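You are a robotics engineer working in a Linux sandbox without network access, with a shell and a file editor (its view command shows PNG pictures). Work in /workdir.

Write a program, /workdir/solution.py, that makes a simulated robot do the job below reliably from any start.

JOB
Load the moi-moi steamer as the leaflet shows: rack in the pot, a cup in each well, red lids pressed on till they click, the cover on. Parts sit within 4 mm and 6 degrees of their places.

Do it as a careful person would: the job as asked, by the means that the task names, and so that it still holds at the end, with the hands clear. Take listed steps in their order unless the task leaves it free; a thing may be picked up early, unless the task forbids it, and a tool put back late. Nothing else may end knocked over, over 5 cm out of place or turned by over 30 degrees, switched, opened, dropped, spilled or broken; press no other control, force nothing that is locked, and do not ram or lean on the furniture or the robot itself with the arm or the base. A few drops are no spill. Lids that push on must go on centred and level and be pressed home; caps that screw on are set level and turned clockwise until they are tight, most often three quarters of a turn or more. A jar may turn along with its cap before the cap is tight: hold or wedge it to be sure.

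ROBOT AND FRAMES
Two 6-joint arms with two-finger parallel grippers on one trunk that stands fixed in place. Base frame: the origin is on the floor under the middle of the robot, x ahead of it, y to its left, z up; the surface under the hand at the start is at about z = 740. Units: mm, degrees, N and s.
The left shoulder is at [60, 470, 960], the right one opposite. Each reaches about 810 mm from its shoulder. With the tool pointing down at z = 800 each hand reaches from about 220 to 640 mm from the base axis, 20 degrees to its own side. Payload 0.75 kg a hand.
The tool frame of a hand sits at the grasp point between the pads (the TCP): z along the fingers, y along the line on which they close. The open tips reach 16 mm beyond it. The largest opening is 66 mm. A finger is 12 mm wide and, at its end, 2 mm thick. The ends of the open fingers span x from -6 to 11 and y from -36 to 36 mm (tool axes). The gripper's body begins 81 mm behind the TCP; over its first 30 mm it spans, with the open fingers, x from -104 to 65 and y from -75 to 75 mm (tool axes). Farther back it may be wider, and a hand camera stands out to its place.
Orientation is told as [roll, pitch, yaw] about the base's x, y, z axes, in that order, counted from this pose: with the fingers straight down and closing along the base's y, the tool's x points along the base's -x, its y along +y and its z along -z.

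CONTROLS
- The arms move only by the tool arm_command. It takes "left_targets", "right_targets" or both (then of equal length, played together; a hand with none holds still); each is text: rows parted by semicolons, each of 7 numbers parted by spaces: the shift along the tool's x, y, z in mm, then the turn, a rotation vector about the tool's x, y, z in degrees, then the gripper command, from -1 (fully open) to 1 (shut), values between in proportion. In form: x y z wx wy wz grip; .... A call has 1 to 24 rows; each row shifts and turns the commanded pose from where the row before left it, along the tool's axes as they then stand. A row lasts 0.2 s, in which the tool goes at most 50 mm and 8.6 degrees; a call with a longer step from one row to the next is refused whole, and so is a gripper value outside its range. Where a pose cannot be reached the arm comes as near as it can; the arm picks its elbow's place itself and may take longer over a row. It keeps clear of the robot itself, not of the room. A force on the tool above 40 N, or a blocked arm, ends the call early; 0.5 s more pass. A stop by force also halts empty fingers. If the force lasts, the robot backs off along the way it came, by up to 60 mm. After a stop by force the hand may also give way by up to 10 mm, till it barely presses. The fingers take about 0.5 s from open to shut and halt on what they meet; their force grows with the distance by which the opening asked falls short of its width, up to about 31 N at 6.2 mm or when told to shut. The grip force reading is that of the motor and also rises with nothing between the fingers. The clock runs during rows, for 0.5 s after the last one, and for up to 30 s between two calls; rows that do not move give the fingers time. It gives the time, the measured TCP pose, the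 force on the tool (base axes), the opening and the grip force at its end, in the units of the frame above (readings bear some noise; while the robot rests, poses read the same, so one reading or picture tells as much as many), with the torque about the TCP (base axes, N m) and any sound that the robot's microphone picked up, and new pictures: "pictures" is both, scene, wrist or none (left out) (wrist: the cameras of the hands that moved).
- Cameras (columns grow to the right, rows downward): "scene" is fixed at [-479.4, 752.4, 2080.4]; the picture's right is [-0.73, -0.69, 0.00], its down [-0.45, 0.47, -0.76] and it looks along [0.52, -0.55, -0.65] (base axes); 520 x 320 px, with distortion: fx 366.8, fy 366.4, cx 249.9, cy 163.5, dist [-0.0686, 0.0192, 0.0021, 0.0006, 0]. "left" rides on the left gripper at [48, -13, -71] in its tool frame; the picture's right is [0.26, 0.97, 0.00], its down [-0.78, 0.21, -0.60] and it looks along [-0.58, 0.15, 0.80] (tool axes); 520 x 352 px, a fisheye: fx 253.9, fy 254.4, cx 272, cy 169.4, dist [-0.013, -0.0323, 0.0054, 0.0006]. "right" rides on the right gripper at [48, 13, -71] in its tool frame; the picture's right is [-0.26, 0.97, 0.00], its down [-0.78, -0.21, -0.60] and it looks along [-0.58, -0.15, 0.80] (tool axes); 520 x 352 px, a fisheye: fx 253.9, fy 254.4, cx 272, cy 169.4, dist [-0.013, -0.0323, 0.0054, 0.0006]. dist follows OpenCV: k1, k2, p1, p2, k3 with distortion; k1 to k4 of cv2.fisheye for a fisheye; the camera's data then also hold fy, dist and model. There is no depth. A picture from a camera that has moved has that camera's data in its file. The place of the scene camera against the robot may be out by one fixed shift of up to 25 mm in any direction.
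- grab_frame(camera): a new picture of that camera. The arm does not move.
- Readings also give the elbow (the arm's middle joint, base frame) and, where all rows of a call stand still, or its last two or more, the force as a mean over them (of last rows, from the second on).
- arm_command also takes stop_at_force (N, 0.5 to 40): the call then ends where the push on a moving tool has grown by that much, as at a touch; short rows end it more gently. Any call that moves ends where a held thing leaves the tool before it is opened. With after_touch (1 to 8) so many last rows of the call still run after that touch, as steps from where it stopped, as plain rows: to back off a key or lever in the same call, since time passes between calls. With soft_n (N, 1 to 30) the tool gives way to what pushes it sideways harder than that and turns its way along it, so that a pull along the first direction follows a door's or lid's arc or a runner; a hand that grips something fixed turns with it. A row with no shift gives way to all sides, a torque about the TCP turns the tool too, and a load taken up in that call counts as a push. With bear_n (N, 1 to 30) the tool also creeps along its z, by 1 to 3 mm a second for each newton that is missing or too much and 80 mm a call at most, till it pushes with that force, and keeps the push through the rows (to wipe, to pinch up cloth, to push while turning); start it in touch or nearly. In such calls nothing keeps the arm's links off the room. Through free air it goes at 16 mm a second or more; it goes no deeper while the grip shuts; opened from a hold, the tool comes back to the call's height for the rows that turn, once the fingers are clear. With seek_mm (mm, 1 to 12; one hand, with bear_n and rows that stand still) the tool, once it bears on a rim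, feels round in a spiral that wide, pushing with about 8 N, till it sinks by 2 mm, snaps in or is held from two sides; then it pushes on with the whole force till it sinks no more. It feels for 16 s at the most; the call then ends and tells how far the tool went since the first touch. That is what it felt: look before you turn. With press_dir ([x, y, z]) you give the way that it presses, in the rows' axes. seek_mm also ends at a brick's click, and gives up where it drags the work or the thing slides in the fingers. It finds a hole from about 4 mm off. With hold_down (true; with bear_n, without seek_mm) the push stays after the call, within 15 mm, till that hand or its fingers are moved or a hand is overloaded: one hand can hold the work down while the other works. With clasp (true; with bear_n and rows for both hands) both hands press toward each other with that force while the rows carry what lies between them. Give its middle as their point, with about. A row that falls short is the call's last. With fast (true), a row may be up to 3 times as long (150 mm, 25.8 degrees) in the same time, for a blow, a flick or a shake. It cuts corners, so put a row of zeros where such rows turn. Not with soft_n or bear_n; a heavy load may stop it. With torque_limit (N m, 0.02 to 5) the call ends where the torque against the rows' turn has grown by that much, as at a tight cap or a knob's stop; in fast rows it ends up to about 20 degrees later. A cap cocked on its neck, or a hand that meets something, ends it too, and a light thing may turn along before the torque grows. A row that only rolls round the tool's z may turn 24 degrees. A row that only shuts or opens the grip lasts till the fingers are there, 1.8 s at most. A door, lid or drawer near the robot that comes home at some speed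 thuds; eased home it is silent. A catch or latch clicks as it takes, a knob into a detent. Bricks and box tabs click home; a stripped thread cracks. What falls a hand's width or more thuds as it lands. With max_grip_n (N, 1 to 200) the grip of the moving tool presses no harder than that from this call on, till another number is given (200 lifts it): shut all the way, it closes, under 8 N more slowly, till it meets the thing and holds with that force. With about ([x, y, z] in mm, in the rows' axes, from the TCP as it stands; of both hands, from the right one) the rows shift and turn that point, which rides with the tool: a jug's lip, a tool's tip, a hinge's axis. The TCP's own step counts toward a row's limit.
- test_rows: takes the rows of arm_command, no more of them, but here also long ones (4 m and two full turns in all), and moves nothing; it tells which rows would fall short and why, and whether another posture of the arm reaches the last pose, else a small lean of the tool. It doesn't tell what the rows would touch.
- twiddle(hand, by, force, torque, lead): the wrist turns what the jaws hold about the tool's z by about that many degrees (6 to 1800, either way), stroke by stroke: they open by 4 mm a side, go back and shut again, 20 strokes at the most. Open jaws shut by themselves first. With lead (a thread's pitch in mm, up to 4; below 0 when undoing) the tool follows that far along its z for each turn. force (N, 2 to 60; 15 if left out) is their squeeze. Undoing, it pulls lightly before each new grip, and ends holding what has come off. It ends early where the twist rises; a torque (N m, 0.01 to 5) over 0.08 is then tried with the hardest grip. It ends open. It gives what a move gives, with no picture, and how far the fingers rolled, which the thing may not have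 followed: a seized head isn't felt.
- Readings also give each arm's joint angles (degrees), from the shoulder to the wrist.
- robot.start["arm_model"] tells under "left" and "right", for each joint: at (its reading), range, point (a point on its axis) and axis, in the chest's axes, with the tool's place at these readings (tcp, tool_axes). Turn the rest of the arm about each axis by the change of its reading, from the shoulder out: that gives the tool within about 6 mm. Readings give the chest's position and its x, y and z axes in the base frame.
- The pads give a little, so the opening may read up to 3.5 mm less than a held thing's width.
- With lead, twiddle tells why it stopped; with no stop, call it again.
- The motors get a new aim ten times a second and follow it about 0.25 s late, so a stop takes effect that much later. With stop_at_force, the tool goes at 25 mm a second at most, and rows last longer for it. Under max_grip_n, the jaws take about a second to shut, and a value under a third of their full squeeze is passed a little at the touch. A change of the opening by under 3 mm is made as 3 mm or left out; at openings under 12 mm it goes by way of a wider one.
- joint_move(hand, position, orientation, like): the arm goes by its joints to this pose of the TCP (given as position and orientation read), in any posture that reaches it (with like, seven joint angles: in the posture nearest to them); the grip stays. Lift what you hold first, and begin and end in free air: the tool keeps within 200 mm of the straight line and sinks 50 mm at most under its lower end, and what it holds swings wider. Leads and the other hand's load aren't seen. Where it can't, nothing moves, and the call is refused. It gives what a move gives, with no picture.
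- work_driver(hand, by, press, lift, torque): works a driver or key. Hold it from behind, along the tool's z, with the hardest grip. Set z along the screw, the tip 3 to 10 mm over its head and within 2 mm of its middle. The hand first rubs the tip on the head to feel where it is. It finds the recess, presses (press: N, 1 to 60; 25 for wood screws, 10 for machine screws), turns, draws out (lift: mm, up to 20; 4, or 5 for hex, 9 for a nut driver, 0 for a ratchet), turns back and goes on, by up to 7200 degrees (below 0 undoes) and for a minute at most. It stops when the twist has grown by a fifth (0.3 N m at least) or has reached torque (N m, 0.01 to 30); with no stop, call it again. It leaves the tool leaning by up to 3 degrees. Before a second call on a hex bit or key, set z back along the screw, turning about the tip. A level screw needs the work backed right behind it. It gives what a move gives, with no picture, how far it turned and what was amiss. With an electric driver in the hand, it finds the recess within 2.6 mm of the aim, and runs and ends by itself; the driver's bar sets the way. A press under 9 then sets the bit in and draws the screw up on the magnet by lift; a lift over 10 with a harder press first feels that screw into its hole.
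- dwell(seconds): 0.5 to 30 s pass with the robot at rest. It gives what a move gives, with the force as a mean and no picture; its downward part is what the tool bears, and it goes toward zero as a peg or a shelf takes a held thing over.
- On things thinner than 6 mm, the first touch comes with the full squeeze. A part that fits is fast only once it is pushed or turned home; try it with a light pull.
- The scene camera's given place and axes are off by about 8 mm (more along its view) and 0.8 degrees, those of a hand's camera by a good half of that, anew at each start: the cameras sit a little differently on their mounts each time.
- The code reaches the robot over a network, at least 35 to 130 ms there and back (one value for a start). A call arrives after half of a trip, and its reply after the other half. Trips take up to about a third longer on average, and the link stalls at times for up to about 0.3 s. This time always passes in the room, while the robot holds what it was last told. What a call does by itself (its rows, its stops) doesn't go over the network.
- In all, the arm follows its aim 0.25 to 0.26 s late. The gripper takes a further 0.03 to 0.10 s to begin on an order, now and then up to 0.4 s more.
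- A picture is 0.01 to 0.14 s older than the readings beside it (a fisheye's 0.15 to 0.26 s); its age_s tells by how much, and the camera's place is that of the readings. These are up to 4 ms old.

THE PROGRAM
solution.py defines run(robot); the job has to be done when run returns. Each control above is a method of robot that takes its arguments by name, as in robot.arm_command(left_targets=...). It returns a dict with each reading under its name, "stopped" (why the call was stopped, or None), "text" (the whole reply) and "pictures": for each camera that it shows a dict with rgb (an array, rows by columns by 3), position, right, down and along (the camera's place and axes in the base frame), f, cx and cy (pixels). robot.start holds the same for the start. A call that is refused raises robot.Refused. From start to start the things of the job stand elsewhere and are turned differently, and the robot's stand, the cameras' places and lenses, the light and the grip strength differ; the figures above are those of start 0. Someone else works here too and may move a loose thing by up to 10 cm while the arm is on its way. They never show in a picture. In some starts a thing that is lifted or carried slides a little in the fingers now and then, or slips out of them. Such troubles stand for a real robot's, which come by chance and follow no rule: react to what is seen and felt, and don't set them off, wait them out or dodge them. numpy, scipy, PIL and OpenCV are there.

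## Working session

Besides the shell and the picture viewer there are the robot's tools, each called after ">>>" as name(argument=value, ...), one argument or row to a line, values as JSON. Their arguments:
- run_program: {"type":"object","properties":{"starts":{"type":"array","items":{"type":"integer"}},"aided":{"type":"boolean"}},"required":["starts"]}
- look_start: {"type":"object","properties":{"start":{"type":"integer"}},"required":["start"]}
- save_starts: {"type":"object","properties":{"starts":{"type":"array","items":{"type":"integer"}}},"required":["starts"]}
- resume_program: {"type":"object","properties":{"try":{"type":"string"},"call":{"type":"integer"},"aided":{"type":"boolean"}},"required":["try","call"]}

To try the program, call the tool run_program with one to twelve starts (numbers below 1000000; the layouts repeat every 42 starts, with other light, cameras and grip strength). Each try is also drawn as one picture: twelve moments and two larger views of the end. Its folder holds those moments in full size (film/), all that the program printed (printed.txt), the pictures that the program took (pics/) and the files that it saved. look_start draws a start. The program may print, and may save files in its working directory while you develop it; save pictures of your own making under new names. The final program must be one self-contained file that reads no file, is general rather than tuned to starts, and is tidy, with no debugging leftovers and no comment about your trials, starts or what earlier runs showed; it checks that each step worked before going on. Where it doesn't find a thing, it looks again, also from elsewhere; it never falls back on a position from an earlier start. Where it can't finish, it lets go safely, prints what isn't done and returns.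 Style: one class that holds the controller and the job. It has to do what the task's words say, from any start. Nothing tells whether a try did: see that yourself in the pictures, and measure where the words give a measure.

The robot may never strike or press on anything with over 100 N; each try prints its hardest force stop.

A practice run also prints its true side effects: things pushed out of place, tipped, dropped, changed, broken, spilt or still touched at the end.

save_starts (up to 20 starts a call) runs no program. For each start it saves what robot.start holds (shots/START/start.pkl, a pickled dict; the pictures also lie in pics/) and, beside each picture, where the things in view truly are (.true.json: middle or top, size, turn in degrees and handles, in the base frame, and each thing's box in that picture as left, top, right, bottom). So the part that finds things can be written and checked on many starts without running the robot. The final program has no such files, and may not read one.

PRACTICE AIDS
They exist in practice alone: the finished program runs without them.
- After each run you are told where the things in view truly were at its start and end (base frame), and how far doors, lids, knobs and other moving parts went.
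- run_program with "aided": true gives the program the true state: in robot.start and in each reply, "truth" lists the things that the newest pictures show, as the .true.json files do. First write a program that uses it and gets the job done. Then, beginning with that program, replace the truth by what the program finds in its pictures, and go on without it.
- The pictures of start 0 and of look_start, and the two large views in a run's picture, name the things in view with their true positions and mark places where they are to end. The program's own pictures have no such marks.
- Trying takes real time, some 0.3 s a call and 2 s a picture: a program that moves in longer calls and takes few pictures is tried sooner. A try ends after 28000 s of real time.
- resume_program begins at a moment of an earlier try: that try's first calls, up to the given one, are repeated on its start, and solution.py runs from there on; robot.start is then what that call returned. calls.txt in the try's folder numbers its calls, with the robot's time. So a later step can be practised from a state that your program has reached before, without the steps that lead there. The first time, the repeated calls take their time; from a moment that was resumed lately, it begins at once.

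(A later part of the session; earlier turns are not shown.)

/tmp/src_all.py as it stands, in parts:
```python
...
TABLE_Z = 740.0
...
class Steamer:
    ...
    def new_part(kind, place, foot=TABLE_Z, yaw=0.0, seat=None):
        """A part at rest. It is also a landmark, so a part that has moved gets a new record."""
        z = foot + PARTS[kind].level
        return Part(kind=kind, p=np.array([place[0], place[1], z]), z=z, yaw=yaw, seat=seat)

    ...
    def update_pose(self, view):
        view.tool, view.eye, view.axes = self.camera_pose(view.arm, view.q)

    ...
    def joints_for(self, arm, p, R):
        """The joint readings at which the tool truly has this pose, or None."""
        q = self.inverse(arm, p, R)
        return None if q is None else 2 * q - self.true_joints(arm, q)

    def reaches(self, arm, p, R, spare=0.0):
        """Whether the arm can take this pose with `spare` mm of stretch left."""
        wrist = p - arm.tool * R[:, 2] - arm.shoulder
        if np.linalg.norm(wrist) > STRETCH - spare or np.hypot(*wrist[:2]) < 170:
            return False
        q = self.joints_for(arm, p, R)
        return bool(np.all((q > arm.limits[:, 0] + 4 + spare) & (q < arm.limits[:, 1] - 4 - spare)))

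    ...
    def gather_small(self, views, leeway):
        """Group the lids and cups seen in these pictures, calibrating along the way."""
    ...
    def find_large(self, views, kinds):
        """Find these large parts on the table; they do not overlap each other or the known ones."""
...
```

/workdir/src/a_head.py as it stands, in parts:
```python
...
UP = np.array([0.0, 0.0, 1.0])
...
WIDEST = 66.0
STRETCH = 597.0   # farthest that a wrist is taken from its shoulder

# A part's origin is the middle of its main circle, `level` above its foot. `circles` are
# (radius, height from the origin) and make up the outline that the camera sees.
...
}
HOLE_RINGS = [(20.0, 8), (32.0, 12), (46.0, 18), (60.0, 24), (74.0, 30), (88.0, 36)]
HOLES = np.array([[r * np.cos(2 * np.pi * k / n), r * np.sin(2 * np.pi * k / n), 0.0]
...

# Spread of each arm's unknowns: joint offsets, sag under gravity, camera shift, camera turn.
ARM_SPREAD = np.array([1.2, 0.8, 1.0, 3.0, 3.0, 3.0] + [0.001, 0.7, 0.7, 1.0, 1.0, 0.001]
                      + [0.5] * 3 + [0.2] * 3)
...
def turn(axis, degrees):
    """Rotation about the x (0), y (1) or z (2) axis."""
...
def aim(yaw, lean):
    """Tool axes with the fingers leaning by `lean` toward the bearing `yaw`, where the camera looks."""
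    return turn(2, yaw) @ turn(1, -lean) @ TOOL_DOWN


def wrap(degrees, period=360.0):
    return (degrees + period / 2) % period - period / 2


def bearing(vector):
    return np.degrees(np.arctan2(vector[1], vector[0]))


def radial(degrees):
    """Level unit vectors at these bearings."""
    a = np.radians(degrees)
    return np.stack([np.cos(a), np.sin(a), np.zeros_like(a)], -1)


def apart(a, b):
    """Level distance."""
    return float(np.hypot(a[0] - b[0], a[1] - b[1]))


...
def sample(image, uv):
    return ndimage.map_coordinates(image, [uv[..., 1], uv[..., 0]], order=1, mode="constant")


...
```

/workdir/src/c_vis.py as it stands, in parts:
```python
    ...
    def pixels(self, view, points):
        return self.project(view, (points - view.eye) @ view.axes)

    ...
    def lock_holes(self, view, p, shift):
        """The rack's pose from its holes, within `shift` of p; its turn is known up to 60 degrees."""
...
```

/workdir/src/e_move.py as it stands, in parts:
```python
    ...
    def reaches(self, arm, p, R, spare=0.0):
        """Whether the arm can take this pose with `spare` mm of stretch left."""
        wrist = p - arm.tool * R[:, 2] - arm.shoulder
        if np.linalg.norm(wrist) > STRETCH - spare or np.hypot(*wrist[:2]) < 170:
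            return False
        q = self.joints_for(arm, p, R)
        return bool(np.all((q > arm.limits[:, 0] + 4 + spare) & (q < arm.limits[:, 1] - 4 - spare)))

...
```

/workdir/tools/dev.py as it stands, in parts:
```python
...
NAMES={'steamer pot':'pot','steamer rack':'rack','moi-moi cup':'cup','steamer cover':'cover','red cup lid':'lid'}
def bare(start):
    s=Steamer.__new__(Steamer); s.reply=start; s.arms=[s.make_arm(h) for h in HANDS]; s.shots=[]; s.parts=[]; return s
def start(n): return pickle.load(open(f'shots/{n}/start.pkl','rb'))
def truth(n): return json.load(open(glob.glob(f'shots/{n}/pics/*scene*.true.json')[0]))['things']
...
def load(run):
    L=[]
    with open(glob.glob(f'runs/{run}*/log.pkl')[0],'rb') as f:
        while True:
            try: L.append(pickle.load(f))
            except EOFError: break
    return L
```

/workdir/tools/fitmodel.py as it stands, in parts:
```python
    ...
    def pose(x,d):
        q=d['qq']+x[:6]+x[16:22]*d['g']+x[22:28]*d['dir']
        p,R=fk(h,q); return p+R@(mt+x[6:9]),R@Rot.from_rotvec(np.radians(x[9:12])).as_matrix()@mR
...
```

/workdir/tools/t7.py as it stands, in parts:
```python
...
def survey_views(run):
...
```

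```bash
cd /workdir && cat tools/build.sh tools/devtail.py tools/dev.py tools/t7.py tools/exp1.py tools/mont.py
```

```text
#!/bin/bash
cd /workdir; cat src/[a-y]_*.py ${1:-src/z_run.py} tools/devtail.py > solution.py; python3 -m py_compile solution.py && wc -l solution.py


class _Rec:
    def __init__(s, robot):
        import pickle
        s._r = robot; s.start = robot.start; s.Refused = robot.Refused; s._f = open('log.pkl', 'wb'); s._p = pickle
        s._n = 0; s._dump('start', {}, robot.start)
    def _dump(s, name, kw, rep):
        s._p.dump(dict(name=name, kw=kw, rep=rep, n=s._n), s._f); s._f.flush()
    def __getattr__(s, name):
        f = getattr(s._r, name)
        def g(**kw):
            rep = f(**kw); s._n += 1; s._dump(name, kw, rep); return rep
        return g
_run = run
def run(robot):
    np.set_printoptions(suppress=True, linewidth=170, precision=2)
    _run(_Rec(robot))
import sys,pickle,glob,json,time,numpy as np,cv2
sys.path.insert(0,'tools')
src=''.join(open(f).read() for f in sorted(glob.glob('src/[a-y]_*.py')))
open('/tmp/src_all.py','w').write(src)
exec(compile(src,'/tmp/src_all.py','exec'))
from mont import mont
np.set_printoptions(suppress=True,linewidth=170,precision=2)
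NAMES={'steamer pot':'pot','steamer rack':'rack','moi-moi cup':'cup','steamer cover':'cover','red cup lid':'lid'}
def bare(start):
    s=Steamer.__new__(Steamer); s.reply=start; s.arms=[s.make_arm(h) for h in HANDS]; s.shots=[]; s.parts=[]; return s
def start(n): return pickle.load(open(f'shots/{n}/start.pkl','rb'))
def truth(n): return json.load(open(glob.glob(f'shots/{n}/pics/*scene*.true.json')[0]))['things']
def draw(v,fits=(),scale=2,gamma=.8):
    im=(255*(v.rgb/255)**gamma).astype(np.uint8)[...,::-1]; im=cv2.resize(im,None,fx=scale,fy=scale,interpolation=cv2.INTER_CUBIC)
    for c in cv2.findContours(v.clear,cv2.RETR_LIST,cv2.CHAIN_APPROX_NONE)[0]: cv2.polylines(im,[(c*scale).astype(np.int32)],True,(0,255,255),1)
    for f in fits:
        for u in f.raw[1]: cv2.circle(im,tuple(((u+.5)*scale-.5).round().astype(int)),1,(0,255,0),-1)
    return im
def views_of(n,path,skip=0):
    s=bare(start(n)); V=[]
    for a in s.arms:
        v=s.make_view(a,s.reply['pictures'][a.hand]); s.calibrate_mount(v)
        V.append(s.make_view(a,s.reply['pictures'][a.hand])); V[-1].truth=truth(n)
    L=[e for e in pickle.load(open(path,'rb')) if e['rep'].get('pictures')][skip:]
    for e in L:
        s.reply=e['rep']
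        for a in s.arms:
            if a.hand in e['rep']['pictures']:
                v=s.make_view(a,e['rep']['pictures'][a.hand]); v.truth=e['rep'].get('truth'); V.append(v)
    return s,V
def load(run):
    L=[]
    with open(glob.glob(f'runs/{run}*/log.pkl')[0],'rb') as f:
        while True:
            try: L.append(pickle.load(f))
            except EOFError: break
    return L
exec(open('tools/dev.py').read())
def survey_views(run):
    L=load(run); s=bare(L[0]['rep']); V=[]
    for a in s.arms:
        s.calibrate_mount(s.make_view(a,s.reply['pictures'][a.hand])); V.append(s.fresh_view(a))
    for e in L[1:]:
        s.reply=e['rep']
        for a in s.arms:
            if a.hand in (e['rep'].get('pictures') or {}): V.append(s.fresh_view(a))
    return s,V
def report(s,n):
    T=truth(n%42); out=[]
    for p in s.parts:
        t=min((t for t in T if NAMES[t['name']]==p.kind),key=lambda t:apart(t['centre'],p.p)); m=[x.misfit for sh in s.shots for x in sh.sightings if x.part is p]
        out.append('%s%s n%d m%.1f/%.1f'%(p.kind,(p.p[:2]-t['centre'][:2]).round(1),len(m),np.median(m),max(m)))
    print('; '.join(out))
if __name__=='__main__':
  for n in(0,12,26,33):
    s,V=survey_views(f'009_start{n}'); t=time.time()
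    for a in s.arms: s.gather_small([v for v in V if v.arm is a],15)
    s.parts=s.gather_small(V,3); t1=time.time()
    s.parts+=s.find_large(V,['pot','rack','cover'])
    print(n,round(t1-t,1),round(time.time()-t1,1),[a.errors[:6] for a in s.arms]); report(s,n)
    if n==26:
        for v in V: s.update_pose(v)
        mont([draw(v,[f for f in (s.refit(v,p.kind,p.p) for p in s.parts) if f],1) for v in V[2:]],'view/a.png',4,.85)


SURVEY = [(250, 520, 1050, 15, -10), (470, 540, 1020, 0, 0), (450, 330, 1000, 80, 0), (450, 400, 1000, -80, 0),
          (440, 140, 1030, -20, -8), (420, 200, 980, 170, 0), (260, 170, 1050, -20, -10)]
def run(robot):
    s = Steamer(robot)
    for a in s.arms:
        s.calibrate_mount(s.make_view(a, robot.start["pictures"][a.hand]))
    for a in s.arms: s.park(a)
    for a in s.arms:
        for x, y, z, yaw, lean in SURVEY:
            p, R = np.array([x, y * a.side, z], float), aim(yaw * a.side, lean)
            s.travel(a, p, R, picture=True)
            t = s.tool_pose(a); print(a.hand[0], t.p - p, angle_of(t.R @ R.T), s.reaches(a, p, R))
        for p, R in ((np.array([350., 20 * a.side, 900]), aim(-60 * a.side, 15)), (np.array([350., 20 * a.side, 880]), aim(-60 * a.side, 15)),
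                     (np.array([352., 21 * a.side, 880]), aim(-60 * a.side, 15)), (np.array([352., 21 * a.side, 865]), aim(-60 * a.side, 15)),
                     (np.array([300., 40 * a.side, 900]), aim(60 * a.side, 15)), (np.array([300., 40 * a.side, 880]), aim(60 * a.side, 15))):
            for i in range(4):
                s.move(a, p, R)
                t = s.tool_pose(a); print('  s', i, t.p - p, angle_of(t.R @ R.T), s.joints_for(a, p, R) - s.read_joints(a), a.sense)
                if apart(t.p, p) < .4 and abs(t.p[2] - p[2]) < .8: break
        print(a.lead)
    s.park(a)
import sys, cv2, numpy as np
def mont(files, out, cols=3, scale=1.0, rot=False):
    ims=[]
    for f in files:
        im=cv2.imread(f) if isinstance(f,str) else f
        if rot: im=im[::-1,::-1].copy()
        im=cv2.resize(im,None,fx=scale,fy=scale,interpolation=cv2.INTER_CUBIC)
        if isinstance(f,str): cv2.putText(im,f[-32:],(4,14),0,0.45,(0,255,255),1)
        ims.append(im)
    h=max(i.shape[0] for i in ims); w=max(i.shape[1] for i in ims)
    rows=(len(ims)+cols-1)//cols
    M=np.zeros((rows*h,cols*w,3),np.uint8)
    for k,im in enumerate(ims):
        M[k//cols*h:k//cols*h+im.shape[0],k%cols*w:k%cols*w+im.shape[1]]=im
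    cv2.imwrite(out,M)
if __name__=='__main__':
    mont(sys.argv[4:],sys.argv[1],int(sys.argv[2]),float(sys.argv[3]))
```

```bash
cd /workdir && cat tools/t9.py tools/t8.py && cat shots/0/pics/*scene*.true.json | head -c 3500; ls shots/0/pics start0/pics
```

```text
exec(open('tools/t7.py').read().split("if __name__")[0])
acc={z:[0,0] for z in(75,82,89)}; ims=[]
for n in(0,12,26,33):
    s,V=survey_views(f'009_start{n}')
    for a in s.arms: s.gather_small([v for v in V if v.arm is a],15)
    s.parts=s.gather_small(V,3); s.parts+=s.find_large(V,['pot','rack','cover'])
    pot=[p for p in s.parts if p.kind=='pot'][0]; yaw=[t['yaw'] for t in truth(n) if 'pot' in t['name']][0]
    g=np.mgrid[-160:-100:.25,-60:60:.25].transpose(1,2,0); T=0;C=0
    G=np.mgrid[0:1000:4.,-900:900:4.]
    for v in V:
        s.update_pose(v); T=T+s.from_above(v,v.colour['table'],740)
        for z in acc:
            w=np.dstack([g,np.full(g.shape[:2],740+z)])@turn(2,yaw).T+pot.p*[1,1,0]
            if np.linalg.norm(w[120,240]-v.eye)>380: continue
            uv=s.pixels(v,w); m=sample(v.clear,uv)>0
            acc[z][0]=acc[z][0]+m*sample((~v.colour['table']).astype(np.float32),uv); acc[z][1]=acc[z][1]+m
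    ims.append(cv2.cvtColor((255*np.minimum(T,2)/2).astype(np.uint8)[::-1,::-1],cv2.COLOR_GRAY2BGR))
for z in acc:
    im=cv2.cvtColor((255*acc[z][0]/np.maximum(acc[z][1],1)).astype(np.uint8),cv2.COLOR_GRAY2BGR); im[::40,::4]=(0,0,255); im[::4,::40]=(0,0,255); ims.append(im)
mont(ims,'view/a.png',4,.9)
exec(open('tools/t7.py').read().split("if __name__")[0])
S={'lid':[],'cup':[],'wall':[],'table':[]}
def add(k,v,uv):
    if sample(v.clear,uv[None])[0]>0:
        c=cv2.GaussianBlur(v.rgb,(0,0),.8)[int(round(uv[1])),int(round(uv[0]))]; S[k].append(c)
for n in(0,12,26,33):
    s,V=survey_views(f'009_start{n}')
    for a in s.arms: s.gather_small([v for v in V if v.arm is a],15)
    s.parts=s.gather_small(V,3)
    for v in V:
        s.update_pose(v)
        for p in s.parts:
            d=p.p-v.eye
            if (d@v.axes)[2]>50 and np.hypot(*d[:2])<-d[2]*1.3 and s.fit(v,p.kind,p.p,np.eye(3),[1]*6,(3,)) is not None or np.hypot(*d[:2])<-d[2]*.4:
                add(p.kind,v,s.pixels(v,p.p-UP*9.5*(p.kind=='cup')))
                add('table',v,s.pixels(v,np.r_[p.p[:2]+[0,55],740]))
for n in range(40):
    st=start(n); s=bare(st)
    for a in s.arms:
        v=s.make_view(a,st['pictures'][a.hand])
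        for t in json.load(open(f'shots/{n}/pics/000_{a.hand}.true.json'))['things']:
            k=NAMES.get(t['name'])
            if k in('lid',) and 'box' in t and t['box'][2]-t['box'][0]>20 and min(t['box'])>3:
                b=t['box']; add(k,v,np.array([b[0]+b[2],b[1]+b[3]])/2)
for k,c in S.items():
    if not c: continue
    c=np.array(c); r,g,b=c.T; cool=(b-r)/(b+r+20); hue=(g-b)/np.maximum(r-b,1); i=np.argsort(-cool if k!='table' else cool)
    print(k,len(c),np.percentile(cool,[0,5,50,95,100]),np.percentile(hue[cool<-.03],[0,2,50,98,100]) if k!='table' else '')
    print([(c[j].round().astype(int).tolist(),round(float(cool[j]),2),round(float(hue[j]),2)) for j in i[:16]])
{"time_s": 0.0, "things": [{"name": "steamer pot", "centre": [540.0, 114.0, 790.0], "size": [289.0, 224.0, 100.0], "yaw": 4.0, "tilt": 0, "foot_top_z": [740.0, 840.0], "box": [165, 185, 208, 234]}, {"name": "steamer rack", "centre": [590.0, 355.0, 782.0], "size": [204.0, 204.0, 84.0], "yaw": -90.0, "tilt": 0, "foot_top_z": [740.0, 824.0], "box": [112, 221, 154, 259]}, {"name": "moi-moi cup", "centre": [275.0, 116.0, 765.0], "size": [54.0, 54.0, 50.0], "yaw": -120.0, "tilt": 0, "foot_top_z": [740.0, 790.0], "box": [216, 238, 228, 253]}, {"name": "moi-moi cup", "centre": [556.0, 527.0, 765.0], "size": [54.0, 54.0, 50.0], "yaw": -143.0, "tilt": 0, "foot_top_z": [740.0, 790.0], "box": [97, 257, 111, 273]}, {"name": "moi-moi cup", "centre": [444.0, 357.0, 765.0], "size": [54.0, 54.0, 50.0], "yaw": 86.0, "tilt": 0, "foot_top_z": [740.0, 790.0], "box": [146, 251, 152, 264]}, {"name": "moi-moi cup", "centre": [747.0, 474.0, 765.0], "size": [54.0, 54.0, 50.0], "yaw": 74.0, "tilt": 0, "foot_top_z": [740.0, 790.0], "box": [86, 225, 100, 240]}, {"name": "moi-moi cup", "centre": [417.0, 475.0, 765.0], "size":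 [54.0, 54.0, 50.0], "yaw": -103.0, "tilt": 0, "foot_top_z": [740.0, 790.0], "box": [126, 269, 140, 286]}, {"name": "steamer cover", "centre": [595.0, -160.0, 760.0], "size": [230.0, 230.0, 41.0], "yaw": -90.0, "tilt": 0, "foot_top_z": [740.0, 781.0], "box": [197, 167, 241, 198]}, {"name": "red cup lid", "centre": [432.0, -61.0, 746.0], "size": [56.0, 56.0, 12.0], "yaw": -89.0, "tilt": 0, "foot_top_z": [740.0, 752.0], "box": [221, 203, 232, 214]}, {"name": "red cup lid", "centre": [325.0, -32.0, 746.0], "size": [56.0, 56.0, 12.0], "yaw": 121.0, "tilt": 0, "foot_top_z": [740.0, 752.0], "box": [232, 218, 245, 229]}, {"name": "red cup lid", "centre": [360.0, -243.0, 746.0], "size": [56.0, 56.0, 12.0], "yaw": -108.0, "tilt": 0, "foot_top_z": [740.0, 752.0], "box": [258, 192, 268, 201]}, {"name": "red cup lid", "centre": [644.0, -375.0, 746.0], "size": [56.0, 56.0, 12.0], "yaw": 33.0, "tilt": 0, "foot_top_z": [740.0, 752.0]}, {"name": "red cup lid", "centre": [436.0, -413.0, 746.0], "size": [56.0, 56.0, 12.0], "yaw": 103.0, "tilt": 0, "foot_top_z": [740.0, 752.0], "box": [268, 169, 279, 177]}]}shots/0/pics:
000_left.json
000_left.png
000_left.true.json
000_right.json
000_right.png
000_right.true.json
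000_scene.json
000_scene.png
000_scene.true.json

start0/pics:
000_left.json
000_left.png
000_right.json
000_right.png
000_scene.json
000_scene.png
```

View /workdir/start0/pics/000_scene.png

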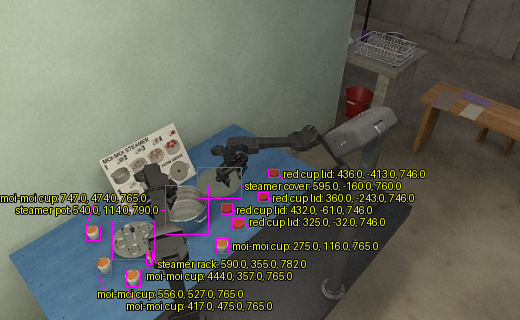

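View /workdir/view/a.png

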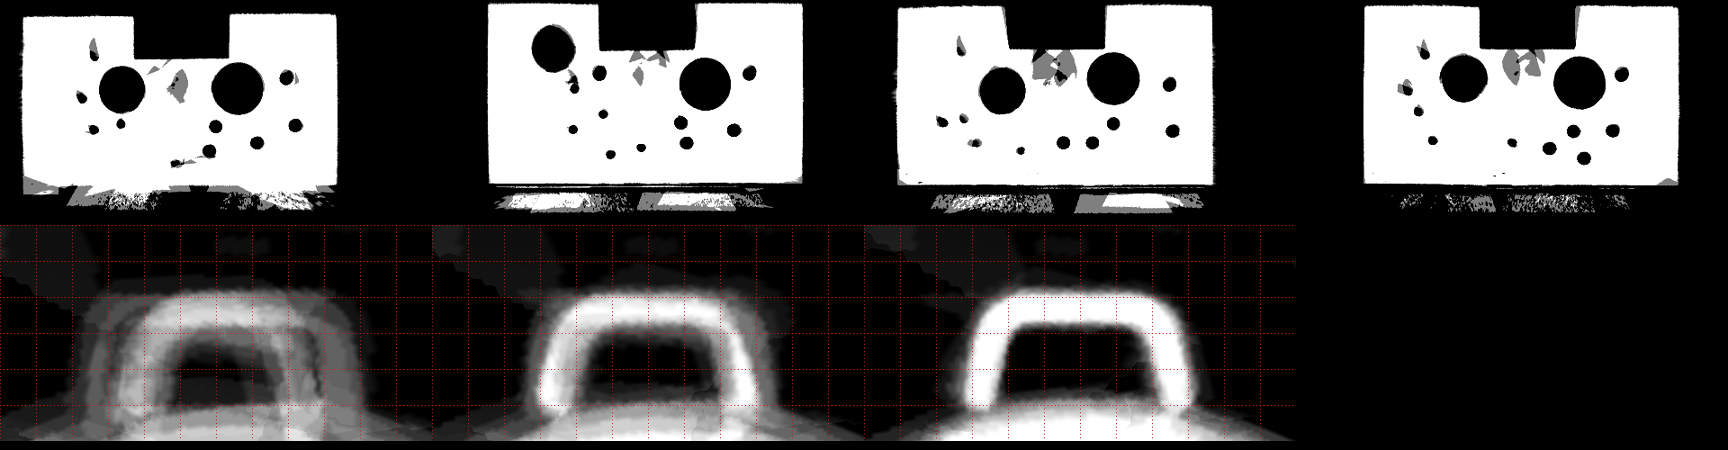

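```bash
cd /workdir && python3 - <<'EOF'
import re
s=open('src/a_head.py').read()
old=s[s.index("# A part's origin"):s.index("HOLE_RINGS =")]
new='''# A part's origin is the middle of its main circle, `level` above its foot. `circles` are (radius,
# height from the origin) and make up the outline that the camera sees. `solids` are (inner radius,
# outer radius, top) and fill the room that it takes. It is held `hold` above its foot, where it is
# `width` wide, `bite` up the fingers.
PARTS = {
    "lid": Record(count=5, level=12.0, radius=28.0, circles=[(27.9, 0.0), (27.9, -12.0)],
                  solids=[(0, 28, 12)], hold=8.0, width=56.0, bite=4.0),
    "cup": Record(count=5, level=50.0, radius=27.0, circles=[(23.2, 0.0), (23.5, -9.5)],
                  solids=[(0, 27, 50)], hold=40.0, width=54.0, bite=7.0),
    "rack": Record(count=1, level=17.0, radius=102.0, circles=[(101.8, 0.0), (101.8, -2.0)],
                   solids=[(0, 102, 29), (0, 10, 84)], hold=76.0, width=18.6, bite=7.0),
    "cover": Record(count=1, level=10.0, radius=115.0, circles=[(114.8, 0.0), (114.8, -2.0)],
                    solids=[(0, 115, 14), (0, 80, 27), (0, 15, 41)], hold=34.0, width=30.0, bite=6.0),
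    "pot": Record(count=1, level=100.0, radius=112.0, circles=[(112.0, 0.0)], solids=[(106, 112, 100)]),
}
WELL_ORBIT, WELL_RADIUS, WELL_DEPTH = 64.0, 24.2, 12.0
'''
s=s.replace(old,new)
open('src/a_head.py','w').write(s)
EOF
cat > src/g_turn.py <<'EOF'

    def handle_bearing(self, views, pot):
        """The bearing, within 90 degrees of straight ahead, of one of the pot's two handles."""
        tube = [(137, y) for y in (-12, 0, 12)] + [(x, y) for x in (120, 125, 130) for y in (-27, 27)]
        beside = [(147, y) for y in (-12, 0, 12)] + [(x, y) for x in (122, 127) for y in (-38, -16, 16, 38)]
        yaws = np.arange(-90.0, 90.0, 0.5)
        score = np.zeros(len(yaws))
        for view in views:
            for points, sign in ((tube, 1), (beside, -1)):
                along, across = np.array(points, float).T[..., None, None]
                out = along * radial(yaws) + across * radial(yaws + 90)
                for end in (out, -out):
                    uv = self.pixels(view, pot.p + end - 11 * UP)
                    other = (~view.colour["table"] & (view.clear > 0)).astype(np.float32)
                    score += sign * sample(other, uv).mean(0)
        return yaws[ndimage.gaussian_filter1d(score, 3, mode="wrap").argmax()]

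    def well_contrast(self, view, p, R):
        """How plainly the rims of five wells show if the rack has this pose."""
        out = radial(np.arange(0.0, 360.0, 10.0))
        middles = WELL_ORBIT * radial(np.arange(0.0, 360.0, 72.0))[:, None] + WELL_DEPTH * UP
        shade = np.log(cv2.GaussianBlur(view.grey, (0, 0), 0.7) + 10)
        uvs = [self.pixels(view, p + (middles + (WELL_RADIUS + d) * out) @ R.T) for d in (-2.5, 0.0, 2.5)]
        inner, rim, outer = (sample(shade, uv) for uv in uvs)
        shown = sample(view.clear, uvs[1]) > 0
        return float((np.minimum(np.abs(rim - inner) + np.abs(rim - outer), 0.4) * shown).sum())
EOF
cat > tools/t10.py <<'EOF'
exec(open('tools/t7.py').read().split("if __name__")[0])
for n in(0,12,26,33):
    s,V=survey_views(f'009_start{n}')
    for a in s.arms: s.gather_small([v for v in V if v.arm is a],15)
    s.parts=s.gather_small(V,3); s.parts+=s.find_large(V,['pot','rack','cover'])
    for v in V: s.update_pose(v)
    P={p.kind:p for p in s.parts}; T={NAMES[t['name']]:t for t in truth(n)}
    t=time.time()
    print(n,'pot yaw',s.handle_bearing(V,P['pot']),T['pot']['yaw'],[s.handle_bearing([v],P['pot']) for v in V if apart(v.eye,P['pot'].p)<300],round(time.time()-t,2), s.arms[0].tool)
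    for v in V:
        if np.linalg.norm(v.eye-P['rack'].p)>480: continue
        f=s.lock_holes(v,P['rack'].p,6)
        if f:
            c=np.array([s.well_contrast(v,f.p,f.R@turn(2,60*k)) for k in range(6)])
            print('  d',round(np.linalg.norm(v.eye-f.p)),'share',round(f.share,2),f.p-P['rack'].p,c.round(1),round(wrap(bearing(f.R[:,0])+60*c.argmax()-T['rack']['yaw']-90),1))
EOF
python3 tools/t10.py
```

```text
0 pot yaw 4.5 4.0 [np.float64(6.0), np.float64(-79.5), np.float64(4.5), np.float64(4.5), np.float64(5.0)] 0.03 199.73367267438906
  d 408 share 0.33 [ 1.25  1.03 -2.41] [16.9 10.   7.2  7.7  7.3  8.2] 0.4
  d 359 share 0.65 [ 2.16  0.67 -3.46] [31.4 16.9 14.3 14.2 13.5 16.9] 0.1
  d 368 share 0.6 [ 1.41  0.66 -2.94] [26.5 15.2 12.2 11.5 10.5 15.4] 0.1
  d 449 share 0.21 [ 0.79 -0.95 -1.12] [27.8 12.1 10.  11.1  9.7 16.3] -0.0
12 pot yaw 0.0 0.0 [np.float64(-34.5), np.float64(0.0), np.float64(-90.0), np.float64(-0.5), np.float64(1.0)] 0.03 199.7501939923964
  d 450 share 0.38 [ 0.8  -0.14 -1.04] [17.7 24.  15.8 12.9 13.5 12.3] 0.3
  d 459 share 0.38 [ 0.65  0.01 -0.73] [15.5 25.  16.2 13.5 15.  12.3] 0.5
26 pot yaw 0.0 0.0 [np.float64(-90.0), np.float64(-39.0), np.float64(0.0), np.float64(20.0), np.float64(0.5)] 0.03 199.7438860140655
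  d 471 share 0.22 [-0.11 -0.22 -0.99] [18.3 33.2 16.4 14.1 15.1 13.8] -0.0
  d 438 share 0.21 [ 0.16  1.36 -0.6 ] [ 8.2 20.2 12.6  8.3 11.1  7.9] 0.2
  d 345 share 0.36 [ 0.73  0.41 -0.97] [13.3 22.3 11.3  9.6 10.2  8.4] 0.1
  d 392 share 0.41 [ 0.36  1.47 -1.12] [12.7 27.2 15.5 12.1 13.1 10.2] 0.1
  d 422 share 0.47 [ 0.76 -0.44 -1.28] [15.7 30.4 15.  12.2 12.6 11.7] -0.1
33 pot yaw 0.0 0.0 [np.float64(-90.0), np.float64(-0.5), np.float64(0.0)] 0.03 199.76461148061236
  d 460 share 0.24 [ 0.49 -0.63 -1.58] [23.8 18.7 13.6 12.6 12.5 13.1] 0.0
  d 476 share 0.25 [ 0.73  1.31 -1.13] [32.4 19.4 16.9 14.8 14.4 19.1] -0.3
  d 429 share 0.51 [ 0.71 -0.26 -1.97] [28.5 17.2 14.7 14.2 11.6 17.5] -0.3
```

```bash
cd /workdir && cat > src/h_plan.py <<'EOF'

    # ------------------------------------------------------------------ planning

    @staticmethod
    def grip_point(kind):
        """The point of the tool that holds a part of this kind."""
        bite = PARTS[kind].bite
        return np.array([3.0 - 0.085 * bite, 0.0, 16.0 - bite])

    def grip_place(self, kind, p, R):
        """Where the tool with axes R is when it holds an upright part at p."""
        return p + (PARTS[kind].hold - PARTS[kind].level) * UP - R @ self.grip_point(kind)

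    def clearance(self, p, R, opening, parts):
        """Least gap between the hand and these parts."""
        d = np.repeat(np.arange(0.0, 61.0, 10.0), 2)
        finger = np.c_[np.where(np.arange(len(d)) % 2, 8 + 0.2 * d, -2 - 0.37 * d), opening / 2 + 2 + 0.5 * d, 16 - d]
        points = p + np.vstack([finger, finger * [1, -1, 1], HAND_HULL]) @ R.T
        gaps = [99.0]
        for part in parts:
            r = np.hypot(*(points - part.p)[:, :2].T)
            z = points[:, 2] - part.p[2] + PARTS[part.kind].level
            gaps += [np.maximum(np.maximum(inner - r, r - outer), z - top).min()
                     for inner, outer, top in PARTS[part.kind].solids]
        return min(gaps)

    def merit(self, arm, kind, p, R, opening, parts):
        """How well a hand with axes R can hold a part at p; None if it cannot."""
        at = self.grip_place(kind, p, R)
        if not (self.reaches(arm, at, R, 4.0) and self.reaches(arm, at + 40 * UP, R)):
            return None
        gap = self.clearance(at, R, opening, parts)
        if gap < 4:
            return None
        stretch = np.linalg.norm(at - arm.tool * R[:, 2] - arm.shoulder)
        return min(gap, 18.0) - max(stretch - 540, 0) / 8 - abs(self.joints_for(arm, at, R)[5]) / 60

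    def best_yaw(self, arm, kind, p, lean, yaws, opening, parts):
        """The merit and the yaw of the best of these ways to hold a part at p, or None."""
        merits = [(self.merit(arm, kind, p, aim(yaw, lean), opening, parts), yaw) for yaw in yaws]
        return max((m for m in merits if m[0] is not None), default=None)
EOF
python3 - <<'EOF'
s=open('/workdir/src/a_head.py').read()
s=s.replace('''
# Spread of each arm's''','''# Points on the underside of the gripper's body and of its camera.
HAND_HULL = np.vstack([np.mgrid[-104:66:13, -75:76:15, -81:-80].reshape(3, -1).T,
                       np.mgrid[30:73:7, -35:36:10, -60:-59].reshape(3, -1).T])

# Spread of each arm's''')
open('/workdir/src/a_head.py','w').write(s)
EOF
cat > tools/t11.py <<'EOF'
exec(open('tools/dev.py').read())
ST=np.array([340,0,840.])
s=bare(start(0)); Y=np.arange(-180,180,10.)
rows=[]
for n in range(40):
    P=[s.new_part(NAMES[t['name']],t['centre']) for t in truth(n) if t['name'] in NAMES]
    pot=[p for p in P if p.kind=='pot'][0]; yaw=[t['yaw'] for t in truth(n) if 'pot' in t['name']][0]
    def seg(p,a,b):
        d=(b-a)[:2]; t=np.clip((p-a)[:2]@d/(d@d),0,1); return np.linalg.norm((p-a)[:2]-t*d)
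    out=[]
    for p in P:
        if p is pot: continue
        others=[o for o in P if o is not p and o is not pot]+[s.new_part('pot',ST)]
        block=seg(p.p,pot.p,ST)<PARTS[p.kind].radius+112+(25 if p.kind in('lid','cup') else 12)
        if block: others=[o for o in P if o is not p]
        L=None
        for lean in (0,8,15,22,28,35,42,50):
            if any(s.best_yaw(a,p.kind,p.p,lean,Y,66,others) for a in s.arms): L=lean;break
        if block or L is None or L>15 : out.append('%s%s%s'%(p.kind,'*' if block else '',L))
    print(n,len(P),pot.p[:2],yaw,' '.join(out))
EOF
python3 tools/t11.py
```

```text
0 13 [540. 114.] 4.0 cup*0 cup35 lid*0 lid*0
1 13 [600. 100.] 0.0 cup*0 lid*0 lid28
2 13 [551.   3.] -5.0 cup*0 lid*0
3 13 [550. 150.] 0.0 cover*15 lid*0 lid*0
4 13 [555.  -3.] -4.0 cup*0 cup35 lid*0 lid35
5 13 [550.   0.] 0.0 cup*0
6 13 [550.  50.] 0.0 cup*0 lid*0 lid22
7 13 [554.  62.] -2.0 cup*0 lid*0 lid*0 lid22
8 13 [550.  50.] 0.0 cup*0 lid*0 lid*0
9 13 [613.  64.] -1.0 cup*0 lid*0 lid22
10 13 [538. -45.] 1.0 lid*0
11 13 [559.  15.] 2.0 cup28 lid*0
12 13 [600. -50.] 0.0 rack42 cup*0 cup*0 cup*0 lidNone
13 13 [616.  68.] 0.0 cup*0 cup28 cover22 lid*0 lid*0
14 13 [554.  51.] 1.0 
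15 13 [600.  88.] -2.0 lid*0 lid*0
16 13 [560.  72.] -1.0 lid*0 lid*0
17 13 [611. -48.] -2.0 cup*0 lid*0 lid28
18 13 [551. 143.] 1.0 cup*0 cover*15 lid*0 lid*0
19 13 [558.  57.] 1.0 cup*0
20 13 [610.  48.] 2.0 cup*0 cup*0 lid*0 lid*0
21 13 [564. 141.] 0.0 cover*15 lid*0 lid35 lid*0
22 13 [547.  56.] 1.0 lid*0 lid*0
23 13 [600. 100.] 0.0 rack28 cover28 lid*8 lid*0 lid*0
24 13 [550.  50.] 0.0 cup*0 lid*0 lid*0
25 13 [550. 150.] 0.0 cover*22 lid*0 lid*0 lid22
26 13 [609.  41.] 0.0 cup50 cover22 lid*0 lid*0
27 12 [558.  54.] 0.0 cup*0 cup*0
28 13 [556.  63.] 2.0 lid*0 lid*0
29 13 [552.  38.] 1.0 cup*0 lid*0
30 13 [560.  63.] 1.0 lid*0 lid*0
31 13 [546. 146.] 0.0 cup*0 lid*0 lid*0
32 13 [558.  40.] 1.0 cup*0 lid*0
33 13 [612. -83.] 0.0 rack22 cup*0 cup50
34 13 [552. 107.] 2.0 cup*0 lid*0 lid*0
35 13 [546. -54.] 1.0 rack28 cup*0 cup*0
36 13 [550. -50.] 0.0 cup*0 lid*8
37 13 [539. 105.] -2.0 cup35 lid*0 lid*0 lid*0
38 13 [559.  47.] -5.0 cup*0 lid*0 lid*0
39 13 [560.  52.] 2.0 cup*0 lid*0 lid28
```

```bash
cd /workdir && python3 - <<'EOF'
s=open('/workdir/src/h_plan.py').read()
s=s.replace("gaps = [99.0]","gaps = [points[len(d) * 2:, 2].min() - TABLE_Z]")
open('/workdir/src/h_plan.py','w').write(s)
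EOF
cat > tools/t12.py <<'EOF'
exec(open('tools/dev.py').read())
ST=np.array([340,0,840.])
Y=np.arange(-180,180,5.)
for n in (0,4,12,21,23,26,33,35,37):
    s=bare(start(n))
    P=[s.new_part(NAMES[t['name']],t['centre']) for t in truth(n) if t['name'] in NAMES]
    for p in P:
        a=min(s.arms,key=lambda a:apart(a.shoulder,p.p)); d=apart(a.shoulder,p.p)
        if d<660 or p.kind=='pot': continue
        others=[o for o in P if o is not p and o.kind!='pot']
        L=[next((l for l in range(20,60,2) if s.best_yaw(a,p.kind,p.p,l,Y,66,o)),None) for o in (others,[])]
        print(n,p.kind,p.p,a.hand,a.shoulder,round(d),L,round(a.upper+a.fore,1),round(a.crook,1))
EOF
python3 tools/t12.py
```

```text
0 cup [747. 474. 790.] left [ 59.9 469.9 960.1] 687 [32, 32] 605.8 11.2
4 cup [749. 494. 790.] left [ 60.  470.  959.9] 689 [34, 34] 605.9 11.2
4 lid [ 740. -433.  752.] right [  60.  -470.   959.9] 681 [34, 34] 605.9 11.2
12 rack [766. 354. 757.] left [ 59.8 470.1 960.1] 716 [40, 40] 605.8 11.2
12 lid [667. 154. 752.] left [ 59.8 470.1 960.1] 685 [44, 36] 605.8 11.2
21 lid [ 720. -330.  752.] right [  60.1 -470.1  960.2] 675 [32, 32] 605.9 11.2
23 rack [736. 370. 757.] left [ 60.  470.  959.8] 683 [28, 28] 605.9 11.2
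23 cover [ 645. -160.  750.] right [  60.  -470.   959.8] 662 [24, 24] 605.8 11.2
26 cup [774. 459. 790.] left [ 59.9 470.1 960.2] 714 [46, 46] 605.9 11.2
33 cup [758. 326. 790.] left [ 60.1 470.1 960.1] 713 [46, 46] 605.9 11.2
35 rack [719. 293. 757.] left [ 60.  470.1 959.9] 682 [28, 28] 605.8 11.2
37 cup [747. 533. 790.] left [ 60.  470.2 959.9] 690 [34, 34] 605.8 11.2
```

```bash
cd /workdir && python3 - <<'EOF'
s=open('/workdir/src/e_move.py').read()
s=s.replace("""        return bool(np.all((q > arm.limits[:, 0] + 4 + spare) & (q < arm.limits[:, 1] - 4 - spare)))""",
"""        return bool(np.all((q > arm.limits[:, 0] + LIMIT_MARGIN) & (q < arm.limits[:, 1] - LIMIT_MARGIN)))""")
open('/workdir/src/e_move.py','w').write(s)
s=open('/workdir/src/a_head.py').read()
s=s.replace("""STRETCH = 597.0   # farthest that a wrist is taken from its shoulder
""","""STRETCH = 597.0   # farthest that a wrist is taken from its shoulder
LIMIT_MARGIN = np.array([6.0, 1.0, 6.0, 8.0, 8.0, 7.0])
""")
open('/workdir/src/a_head.py','w').write(s)
EOF
python3 tools/t12.py; python3 - <<'EOF'
import pickle
st=pickle.load(open('/workdir/shots/0/start.pkl','rb'))
print(st['arm_model']['left'])
EOF
```

```text
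0 cup [747. 474. 790.] left [ 59.9 469.9 960.1] 687 [28, 28] 605.8 11.2
4 cup [749. 494. 790.] left [ 60.  470.  959.9] 689 [30, 30] 605.9 11.2
4 lid [ 740. -433.  752.] right [  60.  -470.   959.9] 681 [26, 26] 605.9 11.2
12 rack [766. 354. 757.] left [ 59.8 470.1 960.1] 716 [38, 38] 605.8 11.2
12 lid [667. 154. 752.] left [ 59.8 470.1 960.1] 685 [28, 28] 605.8 11.2
21 lid [ 720. -330.  752.] right [  60.1 -470.1  960.2] 675 [24, 24] 605.9 11.2
23 rack [736. 370. 757.] left [ 60.  470.  959.8] 683 [28, 28] 605.9 11.2
23 cover [ 645. -160.  750.] right [  60.  -470.   959.8] 662 [20, 20] 605.8 11.2
26 cup [774. 459. 790.] left [ 59.9 470.1 960.2] 714 [38, 38] 605.9 11.2
33 cup [758. 326. 790.] left [ 60.1 470.1 960.1] 713 [36, 36] 605.9 11.2
35 rack [719. 293. 757.] left [ 60.  470.1 959.9] 682 [28, 28] 605.8 11.2
37 cup [747. 533. 790.] left [ 60.  470.2 959.9] 690 [30, 30] 605.8 11.2
{'at': [26.82, -3.17, 0.0, 89.62, 0.02, 94.61, 26.76], 'range': [[-175.0, 175.0], [-104.0, 70.0], [0.0, 0.0], [2.0, 178.0], [-175.0, 175.0], [-105.0, 126.0], [-175.0, 175.0]], 'point': [[60.0, 470.0, -48.0], [60.0, 470.0, 0.0], [60.0, 470.0, 0.0], [98.3, 450.7, 302.8], [276.4, 360.6, 315.2], [365.5, 315.6, 321.4], [363.7, 316.4, 216.7]], 'axis': [[0.0, 0.0, -1.0], [0.4512, 0.8924, 0.0], [0.0, 0.0, 0.0], [0.4512, 0.8924, 0.0], [-0.8907, 0.4503, -0.0619], [0.4512, 0.8924, -0.0004], [0.0168, -0.008, 0.9998]], 'slides': [False, False, False, False, False, False, False], 'tcp': [362.2, 317.2, 121.7], 'tool_axes': [[-0.9999, 0.0003, 0.016], [0.0004, 1.0, 0.008], [-0.016, 0.008, -0.9998]]}
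```

```bash
cd /workdir && cat > tools/t13.py <<'EOF'
exec(open('tools/dev.py').read())
s=bare(start(0)); Y=np.arange(-180,180,5.)
for ST in ([340,0],[310,0],[355,12]):
  pot=s.new_part('pot',ST); rack=s.new_part('rack',ST,742)
  W=[pot.p+64*radial(90+72*k) for k in range(5)]
  cups=[s.new_part('cup',w,759) for w in W]; lids=[s.new_part('lid',w,759+40) for w in W]
  for kind,items in (('cup',cups),('lid',lids)):
    for k,c in enumerate(items):
        oth=[pot,rack]+[o for o in cups+(lids if kind=='lid' else []) if apart(o.p,c.p)>5]
        out=[]
        for a in s.arms:
            for lean in (0,8,15,22):
                b=s.best_yaw(a,kind,c.p,lean,Y,64,oth)
                out.append('%s%d:%s'%(a.hand[0],lean,'%.0f@%.0f'%(b[0],wrap(b[1]-90-72*k)) if b else '-'))
        print(ST,kind,wrap(90+72*k),' '.join(out))
EOF
python3 tools/t13.py
```

```text
[340, 0] cup 90.0 l0:6@-180 l8:4@0 l15:6@0 l22:2@0 r0:- r8:0@0 r15:6@0 r22:6@0
[340, 0] cup 162.0 l0:5@178 l8:3@8 l15:5@-2 l22:2@3 r0:4@178 r8:3@-7 r15:5@-2 r22:4@-2
[340, 0] cup -126.0 l0:-0@-179 l8:1@1 l15:5@1 l22:5@1 r0:6@-179 r8:2@-9 r15:2@-9 r22:-
[340, 0] cup -54.0 l0:- l8:-0@-1 l15:6@-1 l22:7@-1 r0:5@179 r8:3@-1 r15:6@-1 r22:3@-1
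[340, 0] cup 18.0 l0:1@-178 l8:2@-8 l15:5@-3 l22:5@-3 r0:- r8:-0@7 r15:5@2 r22:6@2
[340, 0] lid 90.0 l0:11@-180 l8:8@0 l15:7@-5 l22:5@-25 r0:- r8:5@0 r15:6@-5 r22:7@-25
[340, 0] lid 162.0 l0:10@178 l8:7@-2 l15:7@8 l22:5@18 r0:9@178 r8:8@-2 r15:7@-7 r22:6@-17
[340, 0] lid -126.0 l0:4@-179 l8:6@1 l15:7@6 l22:6@21 r0:11@-179 r8:7@-179 r15:6@-9 r22:3@-24
[340, 0] lid -54.0 l0:- l8:4@-1 l15:6@-6 l22:7@-6 r0:10@179 r8:8@-1 r15:7@9 r22:6@19
[340, 0] lid 18.0 l0:5@-178 l8:6@2 l15:7@-8 l22:6@-18 r0:- r8:4@2 r15:7@7 r22:7@17
[310, 0] cup 90.0 l0:6@-180 l8:4@0 l15:6@0 l22:4@0 r0:-2@-180 r8:2@0 r15:8@0 r22:6@0
[310, 0] cup 162.0 l0:5@178 l8:3@8 l15:5@-2 l22:4@3 r0:4@178 r8:3@-7 r15:6@-2 r22:5@-2
[310, 0] cup -126.0 l0:1@-179 l8:3@1 l15:7@1 l22:6@1 r0:6@-179 r8:2@-9 r15:2@-9 r22:-
[310, 0] cup -54.0 l0:- l8:1@-1 l15:7@-1 l22:7@-1 r0:5@179 r8:3@-1 r15:6@-1 r22:5@-1
[310, 0] cup 18.0 l0:3@-178 l8:4@-8 l15:6@2 l22:5@2 r0:-2@-178 r8:2@7 r15:7@2 r22:6@2
[310, 0] lid 90.0 l0:11@-180 l8:8@0 l15:7@-5 l22:5@-25 r0:3@-180 r8:7@0 r15:8@-5 r22:7@-25
[310, 0] lid 162.0 l0:10@178 l8:7@-2 l15:7@8 l22:5@18 r0:9@178 r8:8@-2 r15:7@-7 r22:6@-17
[310, 0] lid -126.0 l0:6@-179 l8:8@1 l15:8@6 l22:6@21 r0:11@-179 r8:7@-179 r15:6@-9 r22:5@-19
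[310, 0] lid -54.0 l0:- l8:6@-1 l15:8@-6 l22:7@-6 r0:10@179 r8:8@-1 r15:7@9 r22:6@19
[310, 0] lid 18.0 l0:7@-178 l8:8@2 l15:8@-8 l22:6@-18 r0:3@-178 r8:6@2 r15:8@7 r22:7@17
[355, 12] cup 90.0 l0:6@-180 l8:4@0 l15:6@0 l22:2@0 r0:- r8:- r15:4@0 r22:4@0
[355, 12] cup 162.0 l0:5@178 l8:3@8 l15:5@-2 l22:2@3 r0:2@178 r8:1@-7 r15:3@-2 r22:2@-2
[355, 12] cup -126.0 l0:0@-179 l8:2@1 l15:6@1 l22:6@1 r0:6@-179 r8:2@-9 r15:0@-9 r22:-
[355, 12] cup -54.0 l0:- l8:-0@-1 l15:6@-1 l22:7@-1 r0:4@179 r8:2@9 r15:3@-1 r22:1@-1
[355, 12] cup 18.0 l0:1@-178 l8:2@-8 l15:5@-3 l22:5@-3 r0:- r8:- r15:3@2 r22:4@2
[355, 12] lid 90.0 l0:11@-180 l8:8@0 l15:7@-5 l22:5@-25 r0:- r8:- r15:4@-5 r22:6@-25
[355, 12] lid 162.0 l0:10@178 l8:7@-2 l15:7@8 l22:5@18 r0:7@178 r8:6@-2 r15:5@-7 r22:6@-22
[355, 12] lid -126.0 l0:5@-179 l8:6@1 l15:7@6 l22:6@21 r0:11@-179 r8:7@-179 r15:4@-9 r22:1@-24
[355, 12] lid -54.0 l0:- l8:5@-1 l15:7@-1 l22:7@-1 r0:9@179 r8:6@-1 r15:5@9 r22:5@24
[355, 12] lid 18.0 l0:5@-178 l8:6@2 l15:7@-8 l22:6@-18 r0:- r8:- r15:4@7 r22:6@22
```

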